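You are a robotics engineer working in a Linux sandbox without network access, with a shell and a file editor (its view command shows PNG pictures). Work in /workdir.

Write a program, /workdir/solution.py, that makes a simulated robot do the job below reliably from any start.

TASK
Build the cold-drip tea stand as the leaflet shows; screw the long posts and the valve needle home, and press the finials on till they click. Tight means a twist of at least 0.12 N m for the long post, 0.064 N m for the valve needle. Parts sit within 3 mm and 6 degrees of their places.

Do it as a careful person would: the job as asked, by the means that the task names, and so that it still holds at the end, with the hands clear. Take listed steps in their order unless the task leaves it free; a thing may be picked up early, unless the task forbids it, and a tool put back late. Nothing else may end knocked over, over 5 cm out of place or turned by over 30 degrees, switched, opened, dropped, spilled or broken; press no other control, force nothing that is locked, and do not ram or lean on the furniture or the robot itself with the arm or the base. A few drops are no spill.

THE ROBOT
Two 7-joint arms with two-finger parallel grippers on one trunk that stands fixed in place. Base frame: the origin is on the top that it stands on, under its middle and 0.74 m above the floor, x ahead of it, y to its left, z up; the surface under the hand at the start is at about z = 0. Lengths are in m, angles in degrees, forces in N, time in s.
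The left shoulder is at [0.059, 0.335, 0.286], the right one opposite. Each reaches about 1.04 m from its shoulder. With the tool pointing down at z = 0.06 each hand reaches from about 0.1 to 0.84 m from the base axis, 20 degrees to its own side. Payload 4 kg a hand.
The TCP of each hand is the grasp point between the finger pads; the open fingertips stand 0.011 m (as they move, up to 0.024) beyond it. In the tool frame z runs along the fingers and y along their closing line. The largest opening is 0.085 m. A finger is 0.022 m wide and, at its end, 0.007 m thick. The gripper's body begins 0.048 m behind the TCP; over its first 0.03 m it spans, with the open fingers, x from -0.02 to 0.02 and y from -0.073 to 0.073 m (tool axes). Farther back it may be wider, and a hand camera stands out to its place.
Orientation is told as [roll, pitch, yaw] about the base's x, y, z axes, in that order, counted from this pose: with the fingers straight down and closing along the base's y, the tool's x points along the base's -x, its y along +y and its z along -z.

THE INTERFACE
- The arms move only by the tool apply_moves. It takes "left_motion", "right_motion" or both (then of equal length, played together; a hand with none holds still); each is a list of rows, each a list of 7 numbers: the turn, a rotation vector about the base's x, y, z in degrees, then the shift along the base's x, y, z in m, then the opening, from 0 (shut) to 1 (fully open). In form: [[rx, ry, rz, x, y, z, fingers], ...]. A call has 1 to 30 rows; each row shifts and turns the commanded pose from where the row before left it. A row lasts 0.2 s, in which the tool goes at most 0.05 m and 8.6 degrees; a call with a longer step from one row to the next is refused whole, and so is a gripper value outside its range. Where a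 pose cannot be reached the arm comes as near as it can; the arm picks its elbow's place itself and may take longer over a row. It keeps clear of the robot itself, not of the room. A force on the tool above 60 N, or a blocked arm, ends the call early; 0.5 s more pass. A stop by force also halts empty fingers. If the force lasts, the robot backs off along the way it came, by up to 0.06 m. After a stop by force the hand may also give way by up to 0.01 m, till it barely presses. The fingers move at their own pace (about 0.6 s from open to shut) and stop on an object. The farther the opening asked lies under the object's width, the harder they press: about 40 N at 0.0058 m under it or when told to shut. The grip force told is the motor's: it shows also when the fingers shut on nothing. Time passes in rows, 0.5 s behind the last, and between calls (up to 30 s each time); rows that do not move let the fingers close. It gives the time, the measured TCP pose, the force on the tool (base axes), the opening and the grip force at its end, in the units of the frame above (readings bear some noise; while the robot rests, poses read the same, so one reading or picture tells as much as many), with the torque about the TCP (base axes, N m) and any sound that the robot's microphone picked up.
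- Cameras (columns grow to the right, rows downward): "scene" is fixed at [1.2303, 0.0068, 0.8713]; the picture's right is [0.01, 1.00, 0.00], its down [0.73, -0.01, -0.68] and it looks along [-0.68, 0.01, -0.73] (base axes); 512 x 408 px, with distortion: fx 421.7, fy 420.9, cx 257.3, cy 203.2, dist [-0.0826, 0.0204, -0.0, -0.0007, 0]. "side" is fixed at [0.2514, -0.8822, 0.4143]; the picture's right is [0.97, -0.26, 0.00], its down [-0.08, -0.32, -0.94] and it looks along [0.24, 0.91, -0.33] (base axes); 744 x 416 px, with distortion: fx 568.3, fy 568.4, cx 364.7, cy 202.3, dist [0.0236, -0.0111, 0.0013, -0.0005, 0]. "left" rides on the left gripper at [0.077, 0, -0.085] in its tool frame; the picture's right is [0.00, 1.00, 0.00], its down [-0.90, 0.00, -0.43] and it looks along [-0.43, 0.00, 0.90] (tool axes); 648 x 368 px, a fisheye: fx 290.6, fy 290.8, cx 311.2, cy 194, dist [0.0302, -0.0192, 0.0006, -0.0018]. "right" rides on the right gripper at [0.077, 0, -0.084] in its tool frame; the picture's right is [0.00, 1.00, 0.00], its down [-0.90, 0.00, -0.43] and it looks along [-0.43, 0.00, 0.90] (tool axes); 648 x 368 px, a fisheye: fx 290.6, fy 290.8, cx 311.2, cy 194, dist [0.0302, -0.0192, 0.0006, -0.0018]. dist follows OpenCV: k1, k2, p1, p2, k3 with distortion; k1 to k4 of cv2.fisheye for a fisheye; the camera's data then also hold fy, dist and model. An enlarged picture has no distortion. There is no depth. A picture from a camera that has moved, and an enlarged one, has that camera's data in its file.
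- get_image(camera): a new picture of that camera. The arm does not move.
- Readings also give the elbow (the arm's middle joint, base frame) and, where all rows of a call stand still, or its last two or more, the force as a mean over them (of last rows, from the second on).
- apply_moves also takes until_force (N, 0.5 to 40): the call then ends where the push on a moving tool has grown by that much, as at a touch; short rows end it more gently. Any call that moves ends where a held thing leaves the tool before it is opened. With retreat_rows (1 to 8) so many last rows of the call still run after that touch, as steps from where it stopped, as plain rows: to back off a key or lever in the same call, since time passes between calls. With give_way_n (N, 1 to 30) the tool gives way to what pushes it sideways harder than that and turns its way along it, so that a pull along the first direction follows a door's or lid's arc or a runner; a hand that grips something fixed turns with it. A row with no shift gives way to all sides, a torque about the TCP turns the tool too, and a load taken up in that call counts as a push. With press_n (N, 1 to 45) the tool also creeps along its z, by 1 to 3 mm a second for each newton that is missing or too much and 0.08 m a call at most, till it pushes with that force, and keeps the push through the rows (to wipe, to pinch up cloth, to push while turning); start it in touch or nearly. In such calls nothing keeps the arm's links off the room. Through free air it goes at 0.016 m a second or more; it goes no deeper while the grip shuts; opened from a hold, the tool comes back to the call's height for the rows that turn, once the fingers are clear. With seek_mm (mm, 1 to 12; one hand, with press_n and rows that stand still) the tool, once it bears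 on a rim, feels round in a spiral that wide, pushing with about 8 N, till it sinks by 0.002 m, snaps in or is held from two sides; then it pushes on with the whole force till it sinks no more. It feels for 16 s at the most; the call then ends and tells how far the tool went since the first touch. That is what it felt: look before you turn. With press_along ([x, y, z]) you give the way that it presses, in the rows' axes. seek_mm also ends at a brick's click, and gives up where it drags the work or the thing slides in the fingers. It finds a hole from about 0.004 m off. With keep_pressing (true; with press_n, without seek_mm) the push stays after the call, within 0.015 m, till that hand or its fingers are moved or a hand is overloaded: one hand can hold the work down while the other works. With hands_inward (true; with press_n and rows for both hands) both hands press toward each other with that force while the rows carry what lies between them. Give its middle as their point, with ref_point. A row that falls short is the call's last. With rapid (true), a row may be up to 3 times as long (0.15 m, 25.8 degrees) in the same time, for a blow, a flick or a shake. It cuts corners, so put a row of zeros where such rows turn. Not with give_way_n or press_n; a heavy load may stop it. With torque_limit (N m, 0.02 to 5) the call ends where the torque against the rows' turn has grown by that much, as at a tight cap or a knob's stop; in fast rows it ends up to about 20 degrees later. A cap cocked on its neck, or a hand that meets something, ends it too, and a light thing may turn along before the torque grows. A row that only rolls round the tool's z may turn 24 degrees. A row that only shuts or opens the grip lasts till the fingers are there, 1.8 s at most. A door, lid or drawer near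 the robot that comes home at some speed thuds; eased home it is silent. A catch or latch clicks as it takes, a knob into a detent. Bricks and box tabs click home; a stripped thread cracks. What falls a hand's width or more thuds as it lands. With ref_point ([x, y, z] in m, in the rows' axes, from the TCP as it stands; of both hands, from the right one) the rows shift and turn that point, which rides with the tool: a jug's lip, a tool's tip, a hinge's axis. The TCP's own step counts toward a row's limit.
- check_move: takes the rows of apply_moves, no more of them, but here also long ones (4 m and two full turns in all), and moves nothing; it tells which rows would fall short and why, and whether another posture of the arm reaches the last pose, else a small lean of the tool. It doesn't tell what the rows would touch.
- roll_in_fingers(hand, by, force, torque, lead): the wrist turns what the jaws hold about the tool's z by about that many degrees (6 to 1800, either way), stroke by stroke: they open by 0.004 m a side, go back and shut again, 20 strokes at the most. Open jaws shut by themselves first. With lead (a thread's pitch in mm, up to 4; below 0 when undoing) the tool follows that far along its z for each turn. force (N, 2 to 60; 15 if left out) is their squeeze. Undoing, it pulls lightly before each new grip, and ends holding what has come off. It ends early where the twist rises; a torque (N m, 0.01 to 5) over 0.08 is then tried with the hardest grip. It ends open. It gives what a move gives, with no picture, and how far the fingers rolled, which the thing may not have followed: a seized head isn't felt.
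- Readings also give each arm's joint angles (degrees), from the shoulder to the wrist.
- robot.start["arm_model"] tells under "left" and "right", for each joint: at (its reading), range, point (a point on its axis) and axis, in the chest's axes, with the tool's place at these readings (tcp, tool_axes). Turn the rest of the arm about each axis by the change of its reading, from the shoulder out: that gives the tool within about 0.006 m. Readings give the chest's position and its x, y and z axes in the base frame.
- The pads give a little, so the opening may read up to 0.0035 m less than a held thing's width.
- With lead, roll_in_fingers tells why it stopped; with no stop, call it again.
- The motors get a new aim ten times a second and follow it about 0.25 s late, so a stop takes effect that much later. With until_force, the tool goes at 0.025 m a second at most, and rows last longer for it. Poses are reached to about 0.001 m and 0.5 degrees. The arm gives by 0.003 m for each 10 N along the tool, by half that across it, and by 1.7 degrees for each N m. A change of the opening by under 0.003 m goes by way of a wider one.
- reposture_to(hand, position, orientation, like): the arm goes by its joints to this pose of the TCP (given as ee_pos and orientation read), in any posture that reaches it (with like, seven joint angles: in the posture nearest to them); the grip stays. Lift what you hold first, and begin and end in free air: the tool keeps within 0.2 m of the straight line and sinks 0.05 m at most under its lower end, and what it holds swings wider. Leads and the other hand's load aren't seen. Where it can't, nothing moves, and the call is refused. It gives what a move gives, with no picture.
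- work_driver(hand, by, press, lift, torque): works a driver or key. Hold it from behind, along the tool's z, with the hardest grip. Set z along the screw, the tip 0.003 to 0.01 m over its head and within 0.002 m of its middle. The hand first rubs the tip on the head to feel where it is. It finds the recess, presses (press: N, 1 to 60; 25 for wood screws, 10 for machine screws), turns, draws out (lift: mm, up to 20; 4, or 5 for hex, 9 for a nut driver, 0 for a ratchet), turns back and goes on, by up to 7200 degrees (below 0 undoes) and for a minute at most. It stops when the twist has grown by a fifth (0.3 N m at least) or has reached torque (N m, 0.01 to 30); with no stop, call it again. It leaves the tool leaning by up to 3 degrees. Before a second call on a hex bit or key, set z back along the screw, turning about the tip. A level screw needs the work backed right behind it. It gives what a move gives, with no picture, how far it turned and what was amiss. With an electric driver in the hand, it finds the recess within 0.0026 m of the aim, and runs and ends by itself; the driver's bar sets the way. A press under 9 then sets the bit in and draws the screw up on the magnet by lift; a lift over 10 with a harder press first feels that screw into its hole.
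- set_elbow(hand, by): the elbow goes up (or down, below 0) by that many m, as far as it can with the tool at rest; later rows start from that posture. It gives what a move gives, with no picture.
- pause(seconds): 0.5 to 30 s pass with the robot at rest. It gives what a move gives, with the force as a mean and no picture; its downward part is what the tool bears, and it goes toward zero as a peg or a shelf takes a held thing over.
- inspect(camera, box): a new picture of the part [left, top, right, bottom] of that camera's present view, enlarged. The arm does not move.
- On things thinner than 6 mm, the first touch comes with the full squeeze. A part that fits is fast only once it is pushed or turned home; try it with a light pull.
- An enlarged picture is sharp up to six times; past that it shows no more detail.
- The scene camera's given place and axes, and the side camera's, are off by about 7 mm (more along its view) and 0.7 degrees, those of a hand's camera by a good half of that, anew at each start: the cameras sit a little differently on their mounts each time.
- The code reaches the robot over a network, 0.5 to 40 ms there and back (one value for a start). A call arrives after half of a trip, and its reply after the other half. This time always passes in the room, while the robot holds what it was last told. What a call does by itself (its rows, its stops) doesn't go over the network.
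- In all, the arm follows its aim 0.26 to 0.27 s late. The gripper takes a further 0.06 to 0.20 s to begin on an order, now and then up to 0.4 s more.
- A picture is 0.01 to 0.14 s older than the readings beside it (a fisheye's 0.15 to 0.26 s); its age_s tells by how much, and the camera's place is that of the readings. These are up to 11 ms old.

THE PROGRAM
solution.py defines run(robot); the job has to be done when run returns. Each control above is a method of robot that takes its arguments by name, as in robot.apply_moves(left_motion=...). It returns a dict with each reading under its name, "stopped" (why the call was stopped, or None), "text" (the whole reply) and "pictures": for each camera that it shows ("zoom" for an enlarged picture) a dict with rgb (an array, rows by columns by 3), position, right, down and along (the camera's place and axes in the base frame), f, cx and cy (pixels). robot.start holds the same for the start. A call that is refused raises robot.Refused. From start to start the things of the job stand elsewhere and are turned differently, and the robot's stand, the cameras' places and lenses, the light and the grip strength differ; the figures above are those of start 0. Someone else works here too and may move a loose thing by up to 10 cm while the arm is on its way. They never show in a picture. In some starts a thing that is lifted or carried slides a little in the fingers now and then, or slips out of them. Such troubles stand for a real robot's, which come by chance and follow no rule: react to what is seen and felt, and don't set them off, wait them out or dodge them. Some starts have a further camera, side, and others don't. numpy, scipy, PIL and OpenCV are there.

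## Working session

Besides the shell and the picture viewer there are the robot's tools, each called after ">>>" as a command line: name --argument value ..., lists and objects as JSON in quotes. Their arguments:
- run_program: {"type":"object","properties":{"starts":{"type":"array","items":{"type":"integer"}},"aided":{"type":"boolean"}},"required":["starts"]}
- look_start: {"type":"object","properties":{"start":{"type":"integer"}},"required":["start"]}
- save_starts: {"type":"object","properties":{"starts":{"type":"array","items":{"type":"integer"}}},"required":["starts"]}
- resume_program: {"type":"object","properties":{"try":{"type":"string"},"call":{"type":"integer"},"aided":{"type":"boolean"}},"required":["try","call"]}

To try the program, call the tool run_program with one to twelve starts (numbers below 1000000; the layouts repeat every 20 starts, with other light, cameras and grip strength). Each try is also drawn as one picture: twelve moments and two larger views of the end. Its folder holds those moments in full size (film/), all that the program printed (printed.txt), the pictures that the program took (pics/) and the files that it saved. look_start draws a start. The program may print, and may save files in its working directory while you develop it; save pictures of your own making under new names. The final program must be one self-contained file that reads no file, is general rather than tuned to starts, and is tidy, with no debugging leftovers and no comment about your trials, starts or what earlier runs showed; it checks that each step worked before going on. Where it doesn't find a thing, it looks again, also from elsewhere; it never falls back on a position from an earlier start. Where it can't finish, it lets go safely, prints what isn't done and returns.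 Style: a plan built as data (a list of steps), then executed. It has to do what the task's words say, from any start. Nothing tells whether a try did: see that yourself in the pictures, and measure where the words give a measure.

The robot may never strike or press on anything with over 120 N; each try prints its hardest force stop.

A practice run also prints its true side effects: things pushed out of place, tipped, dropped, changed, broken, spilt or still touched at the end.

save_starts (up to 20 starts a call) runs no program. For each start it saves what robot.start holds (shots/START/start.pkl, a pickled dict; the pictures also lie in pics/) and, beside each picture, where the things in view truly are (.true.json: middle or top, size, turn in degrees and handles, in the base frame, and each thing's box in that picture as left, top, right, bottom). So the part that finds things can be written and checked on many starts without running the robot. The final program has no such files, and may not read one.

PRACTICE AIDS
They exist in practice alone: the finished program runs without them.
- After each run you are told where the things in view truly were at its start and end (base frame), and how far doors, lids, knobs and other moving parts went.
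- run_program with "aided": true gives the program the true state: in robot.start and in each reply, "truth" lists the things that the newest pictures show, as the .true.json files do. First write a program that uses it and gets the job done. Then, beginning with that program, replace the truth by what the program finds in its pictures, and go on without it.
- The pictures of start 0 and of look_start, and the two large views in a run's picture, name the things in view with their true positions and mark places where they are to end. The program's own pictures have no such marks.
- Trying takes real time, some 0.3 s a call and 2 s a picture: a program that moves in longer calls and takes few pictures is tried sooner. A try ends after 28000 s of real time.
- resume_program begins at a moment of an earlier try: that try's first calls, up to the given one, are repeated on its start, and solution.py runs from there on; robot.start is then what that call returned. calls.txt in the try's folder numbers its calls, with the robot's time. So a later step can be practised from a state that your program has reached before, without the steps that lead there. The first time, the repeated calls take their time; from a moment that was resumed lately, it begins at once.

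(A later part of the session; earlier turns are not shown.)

View /workdir/pics/sv.png

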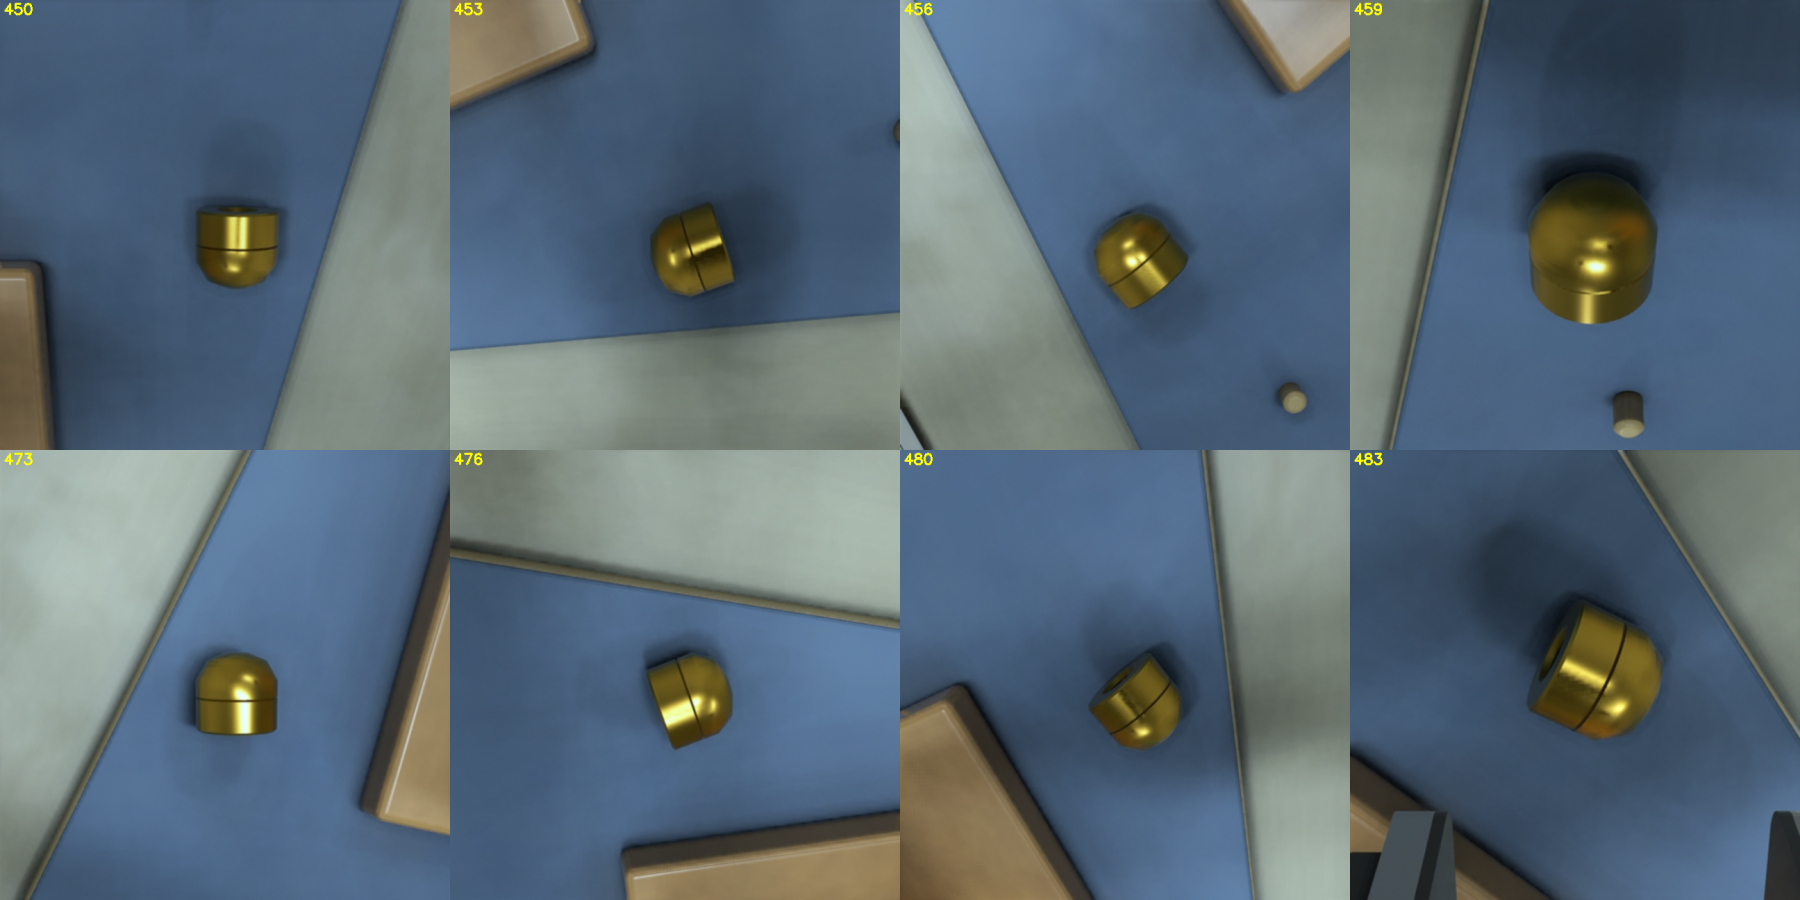

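```bash
cd /workdir; wc -l src/*.py; cat src/m0_head.py src/m1_shapes.py src/m2_parts.py
```

```text
    94 src/m0_head.py
   190 src/m1_shapes.py
    87 src/m2_parts.py
    64 src/m2b_hand.py
   263 src/m3_vision.py
   267 src/m4_find.py
   230 src/m5_arm.py
   167 src/m6_ways.py
   213 src/m7_cell.py
   208 src/m8_handle.py
   338 src/m9_build.py
  2121 total
"""Builds the cold-drip tea stand with two arms, guided by the hand cameras and by touch."""
import heapq
import itertools
from dataclasses import dataclass, field
from functools import cache, cached_property

import cv2
import numpy as np
from scipy.optimize import minimize
from scipy.spatial import ConvexHull
from scipy.spatial.transform import Rotation

MM = 0.001
UP = np.array([0.0, 0.0, 1.0])
HANDS = ("left", "right")


class Trouble(Exception):
    """Something went wrong that another attempt may mend."""


# ---------------------------------------------------------------- poses

def pose(rotation=None, position=(0, 0, 0)):
    """A 4 x 4 pose."""
    out = np.eye(4)
    if rotation is not None:
        out[:3, :3] = rotation
    out[:3, 3] = position
    return out


def shift(x=0.0, y=0.0, z=0.0):
    return pose(None, (x, y, z))


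def turn(axis, degrees):
    """A turn about an axis, given as 'x', 'y', 'z' or as a vector."""
    axis = np.eye(3)["xyz".index(axis)] if isinstance(axis, str) else unit(axis)
    return pose(cv2.Rodrigues(axis * np.radians(degrees))[0])


def inverse(p):
    return pose(p[:3, :3].T, -p[:3, :3].T @ p[:3, 3])


def apply(p, points):
    return np.asarray(points) @ p[:3, :3].T + p[:3, 3]


def unit(v):
    v = np.asarray(v, float)
    return v / (np.linalg.norm(v, axis=-1, keepdims=True) + 1e-12)


def moved(p, offset):
    """The pose shifted along the base's axes."""
    return pose(p[:3, :3], p[:3, 3] + offset)


def nudged(p, step):
    """The pose shifted by step[:3] and turned in place by step[3:] (base axes, radians)."""
    return pose(cv2.Rodrigues(np.array(step[3:], float))[0] @ p[:3, :3], p[:3, 3] + step[:3])


def turn_between(a, b):
    """The rotation vector (base axes, degrees) that takes the axes of a to those of b."""
    return Rotation.from_matrix(b[:3, :3] @ a[:3, :3].T).as_rotvec(degrees=True)


def angle(a, b):
    return float(np.degrees(np.arccos(np.clip(unit(a) @ unit(b), -1, 1))))


def distance(a, b):
    return float(np.linalg.norm(a[:3, 3] - b[:3, 3]))


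def heading(p):
    """Where the pose's x axis points, in degrees about the vertical."""
    return float(np.degrees(np.arctan2(p[1, 0], p[0, 0])))


def standing(position, yaw=0.0):
    return moved(turn("z", yaw), position)


def glide(start, goal, step=0.04):
    """Poses along the straight way from start to goal, one for each row."""
    spin = turn_between(start, goal)
    count = int(max(distance(start, goal) / step, np.linalg.norm(spin) / 8)) + 1
    return [nudged(start, np.r_[goal[:3, 3] - start[:3, 3], np.radians(spin)] * (k + 1) / count) for k in range(count)]


# ---------------------------------------------------------------- shapes

class Solid:
    """A profile of (radius, height) in mm, swept round an axis or, with core, round a rectangle.

    look names the colours that it shows; a solid with no look is a hole in the solids before it.
    """

    CELL = 0.25 * MM
    BORDER = 4 * MM

    def __init__(self, profile, look, at=(0, 0), core=(0, 0)):
        self.profile = np.array(profile, float) * MM
        self.at = np.array([*at, 0.0]) * MM
        self.core = np.array(core, float) * MM
        self.look, self.hole, self.glass = look, not look, "glass" in look
        self.origin = np.array([0.0, self.profile[:, 1].min() - self.BORDER])
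        extent = self.profile.max(0) + self.BORDER - self.origin
        mask = np.zeros(np.ceil(extent[::-1] / self.CELL).astype(int), np.uint8)
        cv2.fillPoly(mask, [np.round((self.profile - self.origin) / self.CELL).astype(np.int32)], 1)
        self.field = self.CELL * (cv2.distanceTransform(1 - mask, cv2.DIST_L2, 5)
                                  - cv2.distanceTransform(mask, cv2.DIST_L2, 5))

    def gap(self, points):
        """The signed distance of points from the surface."""
        p = points - self.at
        r = np.hypot(np.maximum(np.abs(p[..., 0]) - self.core[0], 0),
                     np.maximum(np.abs(p[..., 1]) - self.core[1], 0)) / self.CELL
        z = (p[..., 2] - self.origin[1]) / self.CELL
        col = np.minimum(r, self.field.shape[1] - 1)
        row = np.clip(z, 0, self.field.shape[0] - 1)
        near = self.field[(row + 0.5).astype(int), (col + 0.5).astype(int)]
        return near + self.CELL * np.hypot(r - col, z - row)

    def outline(self, radius):
        """Points on the swept-round line, with their outward directions."""
        if not self.core.any():
            count = int(np.clip(radius / MM * 2.5, 12, 64))
            a = np.arange(count) * 2 * np.pi / count
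            return np.zeros((count, 3)), np.stack([np.cos(a), np.sin(a), 0 * a], 1)
        centres, outs = [], []
        for axis, side in itertools.product((0, 1), (-1, 1)):
            span = self.core[1 - axis] - 2 * MM
            for along in np.linspace(-span, span, int(span / MM / 2.5) + 2):
                centres.append(np.insert([along, 0.0], axis, side * self.core[axis]))
                outs.append(np.eye(3)[axis] * side)
        return np.array(centres), np.array(outs)

    def edges(self):
        """Rows of point, direction and the normals of the two faces that meet there."""
        ends = np.roll(self.profile, -1, 0)
        normals = unit(ends - self.profile)[:, ::-1] * [1, -1]
        rows = []

        def lift(out, v):
            return out * v[0] + UP * v[1]

        for k, (corner, end) in enumerate(zip(self.profile, ends)):
            before, after = normals[k - 1], normals[k]
            if self.hole:
                if not corner[0]:
                    continue
                before, after = (np.array([0, 1.0 if corner[1] > MM else -1.0]), np.array([-1.0, 0]))
            if corner[0] > 0:
                centre, out = self.outline(corner[0])
                rows.append([centre + lift(out, corner), np.cross(UP, out),
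                             lift(out, before), lift(out, after)])
            if self.hole or self.core.any() or min(corner[0], end[0]) == 0 or after[0] < 0.2:
                continue
            a = np.arange(48) * np.pi / 24
            out, left, right = (np.stack([np.cos(a + d), np.sin(a + d), 0 * a], 1)
                                for d in (0, -np.pi / 48, np.pi / 48))
            count = int(np.ceil(np.linalg.norm(end - corner) / (2.5 * MM)))
            for s in (np.arange(count) + 0.5) / count:
                rows.append([lift(out, corner + s * (end - corner)), lift(out, unit(end - corner)),
                             lift(left, after), lift(right, after)])
        rows = np.concatenate([np.stack(row, 1) for row in rows])
        rows[:, 0] += self.at
        return rows


class Shape:
    """A part made of solids; its origin is the middle of its foot and its z points up."""

    def __init__(self, *solids):
        self.solids = solids
        self.take_edges([solid.edges() for solid in solids])

    def take_edges(self, rows):
        self.edges = np.concatenate(rows)
        self.point, self.tangent, self.normal_a, self.normal_b = self.edges.swapaxes(0, 1)
        self.crease = np.sum(self.normal_a * self.normal_b, 1) < 0.5
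        self.height = self.point[:, 2].max()
        self.radius = np.hypot(*self.point[:, :2].T).max()
        self.middle = UP * self.height / 2
        self.reach = np.linalg.norm(self.point - self.middle, axis=1).max()

    @cached_property
    def hull(self):
        """A few points over the part's outside."""
        return thinned(self.point, 6 * MM)

    @cached_property
    def swatches(self):
        """Points spread inside the part, by the look that they have."""
        draw = np.random.default_rng(0)
        found = {}
        for solid in self.solids:
            if not solid.hole:
                half = solid.core + solid.profile[:, 0].max()
                low, high = np.r_[-half, solid.profile[:, 1].min()], np.r_[half, solid.profile[:, 1].max()]
                points = solid.at + draw.uniform(low, high, (4000, 3))
                inside = points[np.maximum(solid.gap(points), self.gap(points)) < -1.2 * MM]
                count = 6 if found else 36
                found.setdefault(solid.look, []).extend(spread_out(inside, count))
        return {look: np.array(points) for look, points in found.items()}

    def gap(self, points, opaque=False):
        """The signed distance of points (in the part's frame) from the part."""
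        out = np.full(points.shape[:-1], np.inf)
        for solid in self.solids:
            if solid.hole:
                out = np.maximum(out, -solid.gap(points))
            elif not (opaque and solid.glass):
                out = np.minimum(out, solid.gap(points))
        return out

    def blocks(self, points, eye):
        """Which of the points (in the part's frame) the part hides from the eye."""
        ray = unit(eye - points)
        to_middle = self.middle - points
        along = np.sum(ray * to_middle, 1)
        half = np.sqrt(np.maximum(self.reach ** 2 - np.sum(to_middle ** 2, 1) + along ** 2, 0))
        depth = np.maximum(along - half, 0.8 * MM)
        hidden = np.zeros(len(points), bool)
        live = np.flatnonzero(depth < along + half)
        for _ in range(40):
            if not len(live):
                break
            gap = self.gap(points[live] + ray[live] * depth[live, None], opaque=True)
            hidden[live] = gap < -0.6 * MM
            depth[live] += np.maximum(gap, MM)
            live = live[~hidden[live] & (depth[live] < (along + half)[live])]
        return hidden

    def visible_edges(self, eye):
        """The indices of the edge points that show from the eye (in the part's frame)."""
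        ray = eye - self.point
        front_a = np.sum(ray * self.normal_a, 1) > 0
        front_b = np.sum(ray * self.normal_b, 1) > 0
        index = np.flatnonzero((front_a != front_b) | (front_a & self.crease))
        return index[~self.blocks(self.point[index], eye)]


class Assembly(Shape):
    """Shapes that are joined at fixed poses."""

    def __init__(self, members):
        self.members = [(shape, inverse(place)) for shape, place in members]
        self.take_edges([shape.edges @ place[:3, :3].T + np.outer([1, 0, 0, 0], place[:3, 3])
                         for shape, place in members])

    def gap(self, points, opaque=False):
        return np.min([shape.gap(apply(back, points), opaque) for shape, back in self.members], 0)


def thinned(points, spacing):
    """One of the points for each cube of that size."""
    return points[np.unique(np.round(points / spacing), axis=0, return_index=True)[1]]


def spread_out(points, count):
    """So many of the points, chosen far from one another."""
    chosen, gaps = [], np.linalg.norm(points - points[0], axis=1)
    for _ in range(count):
        chosen.append(points[gaps.argmax()])
        gaps = np.minimum(gaps, np.linalg.norm(points - chosen[-1], axis=1))
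    return np.array(chosen)


def rod(radius, low, high, bevel=0.0):
    """The profile of a cylinder whose upper rim may be bevelled."""
    rim = [(radius, high - bevel), (radius - bevel, high)] if bevel else [(radius, high)]
    return [(0, low), (radius, low), *rim, (0, high)]


def tube(inner, outer, low, high):
    return [(inner, low), (outer, low), (outer, high), (inner, high)]


WOOD, BRASS, HOLE = ("wood", "glossy wood"), ("brass",), ()
POST_X = 75
OBLONG = ("plinth", "shelf")

SHAPES = {
    "plinth": Shape(Solid([(0, 0), (0.5, 0), (2, 1.5), (2, 14.8), (0.8, 16), (0, 16)], WOOD, core=(98, 53)),
                    Solid(tube(31, 34, 16, 19), BRASS),
                    *(Solid(rod(3, 16, 27, 0.8), BRASS, at=(x, 0)) for x in (POST_X, -POST_X))),
    "shelf": Shape(Solid(rod(1, 0, 10), WOOD, core=(94, 28)), Solid(rod(23, 0, 10), HOLE),
                   *(Solid(rod(4.6, 0, 10), HOLE, at=(x, 0)) for x in (POST_X, -POST_X))),
    "long post": Shape(Solid(rod(11, 0, 100), (*WOOD, "shaded wood", "dark wood")),
                       Solid(rod(4, 100, 120, 1), BRASS)),
    "short post": Shape(Solid(rod(11, 0, 70), ("dark wood", "shaded wood")), Solid(rod(4, 70, 87, 1), BRASS)),
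    "coaster": Shape(Solid(rod(29, 0, 12), ("wood",))),
    "beaker": Shape(Solid([(0, 0), (27, 0), (27, 64), (24, 64), (24, 5), (0, 5)], ("white",))),
    "dripper": Shape(Solid([(0, 0), (21.7, 0), (21.7, 24), (27, 24), (27, 50), (23, 50), (18, 4), (0, 4)],
                           ("green",))),
    "strainer": Shape(Solid([(0, 0), (15.5, 0), (17.5, 2), (17.5, 36.5), (26, 36.5), (26, 44.7), (15.5, 44.7),
                             (15.5, 35.5), (0, 35.5)], ("white", "steel", "black", "leaves")),
                      Solid(rod(15.5, 31, 35.5), ("leaves",))),
    "spreader": Shape(Solid([(0, 0), (13.7, 0), (13.7, 6), (22, 6), (22, 9), (7, 9), (7, 23), (0, 23)], ("red",))),
    "finial": Shape(Solid([(0, 8), (4.5, 8), (4.5, 0), (11, 0), (11, 13), (9, 17), (5, 20), (0, 20)], BRASS)),
    "tank": Shape(Solid([(0, 0), (21, 0), (21, 9), (28, 9), (28, 75), (25, 75), (25, 12), (0, 12)], ("glass",)),
                  Solid(rod(11.7, 12, 26), BRASS)),
    "lid": Shape(Solid([(11, 0), (24, 0), (24, 6), (28, 6), (28, 15.5), (27, 16.5), (11, 16.5)],
                       ("black", "steel"))),
    "needle": Shape(Solid(rod(9, 70, 90, 2), ("orange",)), Solid(rod(3, 0, 70), BRASS)),
    "leaflet": Shape(Solid(rod(1, -8, 1), ("paper",), core=(212, 153))),
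    "table": Shape(Solid(rod(2, -200, 0), ("table",), core=(1200, 1200))),
    "pillar": Shape(Solid(rod(60, 0, 340), ("white",))),
    "mast": Shape(Solid(rod(60, 0, 700), ("steel",))),
    "joint": Shape(Solid([(0, -50), (35, -35), (50, 0), (35, 35), (0, 50)], ("white",))),
    "peg": Shape(Solid(rod(4, 0, 12), ("steel",))),
    "holder": Shape(Solid(rod(10, 0, 42), WOOD)),
}

# For each part, in mm: its width where it is gripped, the heights between which it has that width,
# and the height that the fingers must stay above as it is seated.
GRIPS = {
    "plinth": (68, 16, 19, 16.3),
    "shelf": (58, 0, 10, -3),
    "long post": (22, 0, 100, 30),
    "short post": (22, 0, 70, 20),
    "coaster": (58, 0, 12, 4),
    "beaker": (54, 0, 64, 10),
    "dripper": (54, 24, 50, 27),
    "strainer": (52, 36.5, 44.7, 37.5),
    "spreader": (14, 9, 23, 10.5),
    "finial": (22, 0, 13, 1.5),
    "tank": (56, 9, 75, 20),
    "lid": (56, 6, 16, 7.5),
    "needle": (18, 70, 88, 69),
}


@dataclass(eq=False)
class Thing:
    """A shape at a pose, from which the hand keeps a margin away."""
    name: str
    pose: np.ndarray = None
    shape: Shape = None
    margin: float = 2.5 * MM
    score: float = 1.0  # how surely it was seen there; 0 when it is lost
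    known: bool = False  # whether it is clear how it lies

    def __post_init__(self):
        self.shape = self.shape or SHAPES[self.name]

    @property
    def middle(self):
        return apply(self.pose, self.shape.middle)

    @property
    def tilt(self):
        return angle(self.pose[:3, 2], UP)

    @property
    def width(self):
        return GRIPS[self.name][0] * MM

    @property
    def waist(self):
        """The middle of the stretch where it is gripped, in its own frame."""
        return UP * np.mean(GRIPS[self.name][1:3]) * MM

    def lose(self):
        self.score, self.known = 0.0, False
```

```bash
cd /workdir; cat src/m2b_hand.py src/m3_vision.py
```

```text
# ---------------------------------------------------------------- the hand

DOWN = pose(np.diag([-1.0, 1.0, -1.0]))
WIDEST = 0.085
PAD_HALF_WIDTH = 0.011
PALM = 0.043


def fingertip(width):
    """How far the fingertips stand beyond the TCP at this opening."""
    return np.sqrt(0.05715 ** 2 - (width / 2 - 0.005) ** 2) - 0.0321


def finger_ends(width):
    """The corners of the fingers' ends in the tool's frame."""
    return np.array([(x, side * (width / 2 + y), fingertip(width)) for x in (-PAD_HALF_WIDTH, PAD_HALF_WIDTH)
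                     for y in (0, 7 * MM) for side in (-1, 1)])


def hand_blocks(width):
    """Convex blocks (corner lists, tool frame) that make up the hand: two fingers first, then the rest."""
    y, tip, shut = width / 2 / MM, fingertip(width) / MM, 1 - width / WIDEST

    def prism(low, high, outline, side=1):
        return np.array([(x, side * b, c) for x in (low, high) for b, c in outline]) * MM

    def box(low, high, half, top, bottom):
        return prism(low, high, [(-half, top), (half, top), (half, bottom), (-half, bottom)])

    def barrel(radius, top, bottom):
        return np.array([(radius * np.cos(a), radius * np.sin(a), z)
                         for a in np.arange(12) * np.pi / 6 for z in (top, bottom)]) * MM

    finger = [(y, tip), (y + 7, tip), (y + 14, tip - 30), (y, tip - 38)]
    knuckle = [(y, tip - 38), (y + 14, tip - 30), (y + 32, tip - 47), (y + 32, tip - 56), (y + 2, tip - 50)]
    link = [(y + 2, tip - 46), (y + 32, tip - 52), (70 - 7 * shut, -90 + 24 * shut), (30, -92), (8, -76)]
    return [*(prism(-half, half, outline, side) for half, outline in ((11, finger), (14, knuckle), (19.5, link))
              for side in (-1, 1)),
            box(-22, 22, 20, -50, -90), box(-37, 37, 38, -70, -100), barrel(39, -85, -230), barrel(50, -230, -355),
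            box(35, 90, 22, -83, -125), box(35, 82, 46, -122, -158), box(-59, -30, 16, -68, -112)]


@cache
def hand_cloud(millimetres):
    """Balls (x, y, z, radius) over the hand's surface at this opening."""
    balls = []
    for k, block in enumerate(hand_blocks(millimetres * MM)):
        spacing, radius = np.array((4, 0) if k < 2 else (9, 2) if k < 7 else (30, 8) if k == 9 else (16, 5)) * MM
        shares = np.array([(i, j, 16 - i - j) for i in range(17) for j in range(17 - i)]) / 16
        faces = (shares @ block[ConvexHull(block).simplices]).reshape(-1, 3)
        points = thinned(np.concatenate([block, faces]), spacing)
        balls.append(np.c_[points, np.full(len(points), radius)])
    return np.concatenate(balls)


def tool_cloud(width, shape=None, held=None):
    """Balls over the hand and over a part that it holds at the pose held (in the tool's frame)."""
    hand = hand_cloud(round(width / MM))
    if shape is None:
        return hand
    points = apply(held, shape.hull)
    return np.concatenate([hand, np.c_[points, np.zeros(len(points))]])


# ---------------------------------------------------------------- pictures

# Mean and spread of log(red / green), log(blue / green) and log brightness, all relative to the mat.
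COLOURS = {
    "mat": ((0.0, 0.0, -0.1), (0.02, 0.035, 0.3)),
    "table": ((0.19, -0.32, 0.2), (0.02, 0.03, 0.25)),
    "floor": ((0.24, -0.55, -0.4), (0.03, 0.06, 0.25)),
    "white": ((0.13, -0.18, 0.15), (0.025, 0.04, 0.3)),
    "paper": ((0.17, -0.225, 0.33), (0.015, 0.02, 0.2)),
    "black": ((0.13, -0.15, -1.0), (0.03, 0.04, 0.45)),
    "steel": ((0.08, -0.14, -0.55), (0.06, 0.1, 0.25)),
    "glass": ((0.05, -0.14, -0.05), (0.03, 0.05, 0.2)),
    "wood": ((0.36, -0.52, 0.15), (0.04, 0.07, 0.25)),
    "glossy wood": ((0.26, -0.31, 0.42), (0.04, 0.08, 0.15)),
    "shaded wood": ((0.35, -0.37, -0.4), (0.07, 0.13, 0.2)),
    "dark wood": ((0.3, -0.22, -0.9), (0.08, 0.1, 0.3)),
    "brass": ((0.36, -1.05, -0.45), (0.07, 0.22, 0.45)),
    "green": ((-0.33, -0.53, -0.7), (0.12, 0.1, 0.45)),
    "leaves": ((-0.06, -0.5, -0.5), (0.07, 0.1, 0.3)),
    "red": ((1.05, -0.24, -0.3), (0.28, 0.07, 0.4)),
    "orange": ((0.75, -0.95, 0.0), (0.15, 0.22, 0.3)),
}


def log_colour(rgb):
    log = np.log(rgb + 8.0)
    return np.stack([log[..., 0] - log[..., 1], log[..., 2] - log[..., 1], log.mean(-1)], -1)


def mat_colour(views):
    """The colour of the mat, which is the large blue area in the views."""
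    seen = np.concatenate([log_colour(v.image[::4, ::4])[v.clear[::2, ::2] > 0] for v in views])
    seen = seen[seen[:, 2] > np.median(seen[:, 2]) - 0.5]
    blueness = seen[:, 1] - seen[:, 0]
    return np.median(seen[blueness > np.percentile(blueness, 96) - 0.08], 0)


@dataclass
class Camera:
    """What is learnt about a hand's camera: how it sits on its mount, and how it sees the mat."""
    mount: np.ndarray = field(default_factory=lambda: np.eye(4))
    mat_colour: np.ndarray = None
    sightings: list = field(default_factory=list)  # views of the plinth, with its pose in them


def camera_pose(picture):
    axes = np.stack([picture[k] for k in ("right", "down", "along")], 1)
    return pose(Rotation.from_matrix(axes).as_matrix(), picture["position"])


class View:
    """An enlarged picture from a hand's camera, taken with the tool at this pose and opening.

    Maps of what its pixels show have half its size.
    """

    def __init__(self, picture, camera, tool, width):
        self.camera, self.tool, self.width = camera, tool, width
        self.focal, self.centre = picture["f"], np.array([picture["cx"], picture["cy"]])
        self.given = camera_pose(picture)
        self.image = cv2.GaussianBlur(np.ascontiguousarray(picture["rgb"], np.uint8), (0, 0), 0.8)
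        self.mask_hand()

    @property
    def pose(self):
        return self.given @ self.camera.mount

    @property
    def eye(self):
        return self.pose[:3, 3]

    def mask_hand(self):
        """Marks the pixels that show the room, rather than the picture's border or the hand."""
        self.clear = np.zeros(self.image[::2, ::2].shape[:2], np.uint8)
        self.clear[2:-2, 2:-2] = 1
        for block in hand_blocks(self.width)[:7]:
            self.paint(self.clear, apply(self.tool, block), 0, int(self.focal / 100) + 1)

    def paint(self, mask, points, value, border):
        """Fills the outline of the points in a map."""
        hull = cv2.convexHull(np.round(np.clip(self.project(points) / 2, -3000, 3000)).astype(np.int32))
        cv2.fillConvexPoly(mask, hull, value)
        cv2.polylines(mask, [hull], True, value, border)

    def project(self, points, camera=None):
        """Where points of the base frame lie in the picture."""
        p = apply(inverse(self.pose if camera is None else camera), points)
        return p[..., :2] / np.maximum(p[..., 2:], 0.01) * self.focal + self.centre

    def read(self, values, uv):
        """A map's values at the picture's pixels uv."""
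        at = np.clip(uv / 2 + 0.5, 0, np.array(values.shape[::-1]) - 1).astype(int)
        return values[at[..., 1], at[..., 0]]

    def lay_flat(self, values, grid, z):
        """A map's values at the points of a grid at the height z."""
        corner, step = grid[0, 0], grid[1, 1] - grid[0, 0]
        plane = np.array([[0, step[0], corner[0]], [step[1], 0, corner[1]], [0, 0, z], [0, 0, 1]])
        lens = np.array([[self.focal, 0, self.centre[0]], [0, self.focal, self.centre[1]], [0, 0, 2]])
        return cv2.warpPerspective(values, lens @ inverse(self.pose)[:3] @ plane, grid.shape[1::-1],
                                   flags=cv2.INTER_NEAREST | cv2.WARP_INVERSE_MAP)

    @cached_property
    def colours(self):
        """For each of the COLOURS, a map of how likely each pixel shows it (0 to 255)."""
        seen = log_colour(cv2.pyrDown(np.float32(self.image))) - np.float32(self.camera.mat_colour)
        odds = {name: np.exp(-0.5 * np.sum(((seen - np.float32(mean)) / np.float32(spread)) ** 2, -1))
                / np.sqrt(np.prod(spread), dtype=np.float32) for name, (mean, spread) in COLOURS.items()}
        total = sum(odds.values()) + 0.2
        return {name: cv2.GaussianBlur(np.uint8(255 * value / total), (3, 3), 0.5) for name, value in odds.items()}

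    def likeness(self, colours):
        return sum(np.float32(self.colours[name]) for name in colours) * self.clear / 255

    def shows(self, uv):
        return self.read(self.clear, uv) > 0

    def sample(self, uv):
        uv = np.float32(uv)
        return np.float32(cv2.remap(self.image, uv[..., 0], uv[..., 1], cv2.INTER_LINEAR, None, cv2.BORDER_REPLICATE))


@dataclass
class Matches:
    """Edge points of a shape (in its own frame) and the picture's edges found for them."""
    view: View
    index: np.ndarray
    point: np.ndarray
    target: np.ndarray
    across: np.ndarray
    strength: np.ndarray
    metres: np.ndarray

    def errors(self, place, camera=None):
        uv = self.view.project(apply(place, self.point), camera)
        return np.sum((uv - self.target) * self.across, 1) * self.metres


def edge_points(view, shape, place, screens=()):
    """The shape's edge points that the view shows: index, pixel, direction across, metres a pixel."""
    index = shape.visible_edges(apply(inverse(place), view.eye))
    points = apply(place, shape.point[index])
    uv = view.project(points)
    along = view.project(points + shape.tangent[index] @ place[:3, :3].T * 1e-4) - uv
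    metres = (points - view.eye) @ view.pose[:3, 2] / view.focal
    keep = view.shows(uv) & (metres > 0) & (np.linalg.norm(along, axis=1) * metres > 0.25e-4)
    for other, other_place in screens:
        back = inverse(other_place)
        keep[keep] = ~other.blocks(apply(back, points[keep]), apply(back, view.eye))
    return index[keep], uv[keep], unit(along[keep])[:, ::-1] * [1, -1], metres[keep]


def match_edges(view, shape, place, spread, screens=()):
    """Looks across each edge of the shape, about spread metres far, for an edge in the picture."""
    index, uv, across, metres = edge_points(view, shape, place, screens)
    if not len(index):
        return Matches(view, index, shape.point[index], uv, across, metres, metres)
    sigma = max(spread / np.median(metres), 1.0)
    step = max(0.5, sigma / 12)
    offsets = np.arange(-int(2.5 * sigma / step) - 3, int(2.5 * sigma / step) + 4) * step
    line = uv[:, None] + across[:, None] * offsets[:, None]
    aside = (across[:, ::-1] * [1, -1])[:, None] * 1.5
    colours = sum(view.sample(line + k * aside) for k in (-1, 0, 1)) / 3
    slope = np.linalg.norm(colours[:, 2:] - colours[:, :-2], axis=2) / (2 * step)
    slope /= 40 + colours[:, 1:-1].mean(2)
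    peak = (slope[:, 1:-1] > slope[:, :-2]) & (slope[:, 1:-1] >= slope[:, 2:])
    merit = peak * np.minimum(slope[:, 1:-1], 0.15) * np.exp(-0.5 * (offsets[2:-2] / sigma) ** 2)
    best, row = merit.argmax(1) + 1, np.arange(len(index))
    a, b, c = slope[row, best - 1], slope[row, best], slope[row, best + 1]
    offset = offsets[best + 1] + step * np.clip(0.5 * (a - c) / (a - 2 * b + c - 1e-9), -0.5, 0.5)
    strength = np.clip((b - 0.01) / 0.04, 0, 1) * (merit.max(1) > 0)
    return Matches(view, index, shape.point[index], uv + across * offset[:, None], across, strength, metres)


def best_shift(shape, views, place, axes, reach, screens=(), steps=8):
    """The pose shifted along two axes, by up to reach, to where the pictures have most of the shape's edges."""
    span = np.linspace(-reach, reach, 2 * steps + 1)
    shifts = (span[:, None, None] * axes[0] + span[:, None] * axes[1]).reshape(-1, 3)
    merit = np.zeros(len(shifts))
    for view in views:
        index, _, across, metres = (a[::2] for a in edge_points(view, shape, place, screens))
        if len(index):
            uv = view.project(apply(place, shape.point[index])[:, None] + shifts)
            half = max(0.6 * reach / steps / np.median(metres), 1.0) * across[:, None]
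            a, b = view.sample(uv + half), view.sample(uv - half)
            contrast = np.linalg.norm(a - b, axis=2) / (40 + (a + b).mean(2) / 2)
            merit += np.mean(np.minimum(contrast, 0.3) * view.shows(uv), 0)
    return moved(place, shifts[np.argmax(merit * (1 - 0.05 * np.linalg.norm(shifts, axis=1) / reach))])


def robust_step(errors, strength, count, spread, prior=None):
    """One Gauss-Newton step; errors(step) and prior(step) give residuals, the latter in sigmas."""
    probes = np.eye(count) * 1e-5
    now = errors(np.zeros(count))
    slopes = np.stack([errors(p) - now for p in probes], 1) / 1e-5
    weight = strength / (1 + (now / (0.6 * spread)) ** 2) ** 2 / (2 * spread) ** 2
    normal, pull = slopes.T @ (slopes * weight[:, None]), slopes.T @ (weight * now)
    if prior:
        off = prior(np.zeros(count))
        bend = np.stack([prior(p) - off for p in probes], 1) / 1e-5
        normal, pull = normal + bend.T @ bend, pull + bend.T @ off
    return -np.linalg.solve(normal + np.eye(count) * 1e2, pull)


def fit_pose(shape, views, start, sigma, frame=None, spreads=(3, 2, 1.5, 1, 0.6, 0.4), screens=(), slack=0.6 * MM):
    """Lays the shape on the pictures' edges; returns its pose and the share of its edges that were found.

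    sigma tells how far it may shift (mm) and turn (degrees) from start, along the axes of frame.
    """
    frame = pose(None, apply(start, shape.middle)) if frame is None else frame
    scale = np.maximum(sigma, 1e-3) * np.repeat([MM, np.pi / 180], 3)
    local, state = inverse(frame) @ start, np.zeros(6)

    def placed(step):
        return frame @ nudged(np.eye(4), state + step) @ local

    for spread in spreads:
        matches = [match_edges(view, shape, placed(0), spread * MM, screens) for view in views]
        strength = np.concatenate([m.strength for m in matches])
        if len(strength) < 8:
            return start, 0.0

        def errors(step):
            return np.concatenate([m.errors(placed(step)) for m in matches])

        for _ in range(2):
            state = state + robust_step(errors, strength, 6, spread * MM, lambda step: (state + step) / scale)
    limit = np.concatenate([np.maximum(slack, 0.9 * m.metres) for m in matches])
    return placed(0), float(np.mean(np.minimum(2 * strength, 1) * (np.abs(errors(0)) < limit)))


def calibrate(camera, views, plinth):
    """Finds the camera's seat on its mount from these and earlier views of the plinth.

    Returns the plinth's pose, or None if the views do not show it there.
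    """
    sightings, before = [*camera.sightings, (views, plinth)], camera.mount
    scale = np.repeat([5 * MM, np.radians(0.5)], 3)
    state = np.r_[before[:3, 3], np.radians(turn_between(np.eye(4), before)), np.zeros(3 * len(sightings))]

    def placed(step):
        """The mount, and the plinth's pose in each sighting."""
        mount, shifts = (state + step)[:6], (state + step)[6:].reshape(-1, 3)
        return nudged(np.eye(4), mount), [nudged(place, [x, y, 0, 0, 0, yaw])
                                          for (_, place), (x, y, yaw) in zip(sightings, shifts)]

    def errors(step):
        mount, places = placed(step)
        return np.concatenate([m.errors(places[k], m.view.given @ mount) for k, m in matches])

    for spread in (6, 5, 4, 3, 2, 1.5, 1, 0.7, 0.5, 0.4, 0.3)[3 * bool(camera.sightings):]:
        camera.mount, places = placed(0)
        matches = [(k, match_edges(view, SHAPES["plinth"], places[k], spread * MM))
                   for k, (seen, _) in enumerate(sightings) for view in seen]
        strength = np.concatenate([m.strength for _, m in matches])
        for _ in range(2):
            state += robust_step(errors, strength, len(state), spread * MM, lambda step: (state + step)[:6] / scale)
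    camera.mount, places = placed(0)
    if fit_pose(SHAPES["plinth"], views, places[-1], np.zeros(6), spreads=(0.4,))[1] < 0.45:
        camera.mount = before
        return None
    camera.sightings.append((views, places[-1]))
    return places[-1]
```

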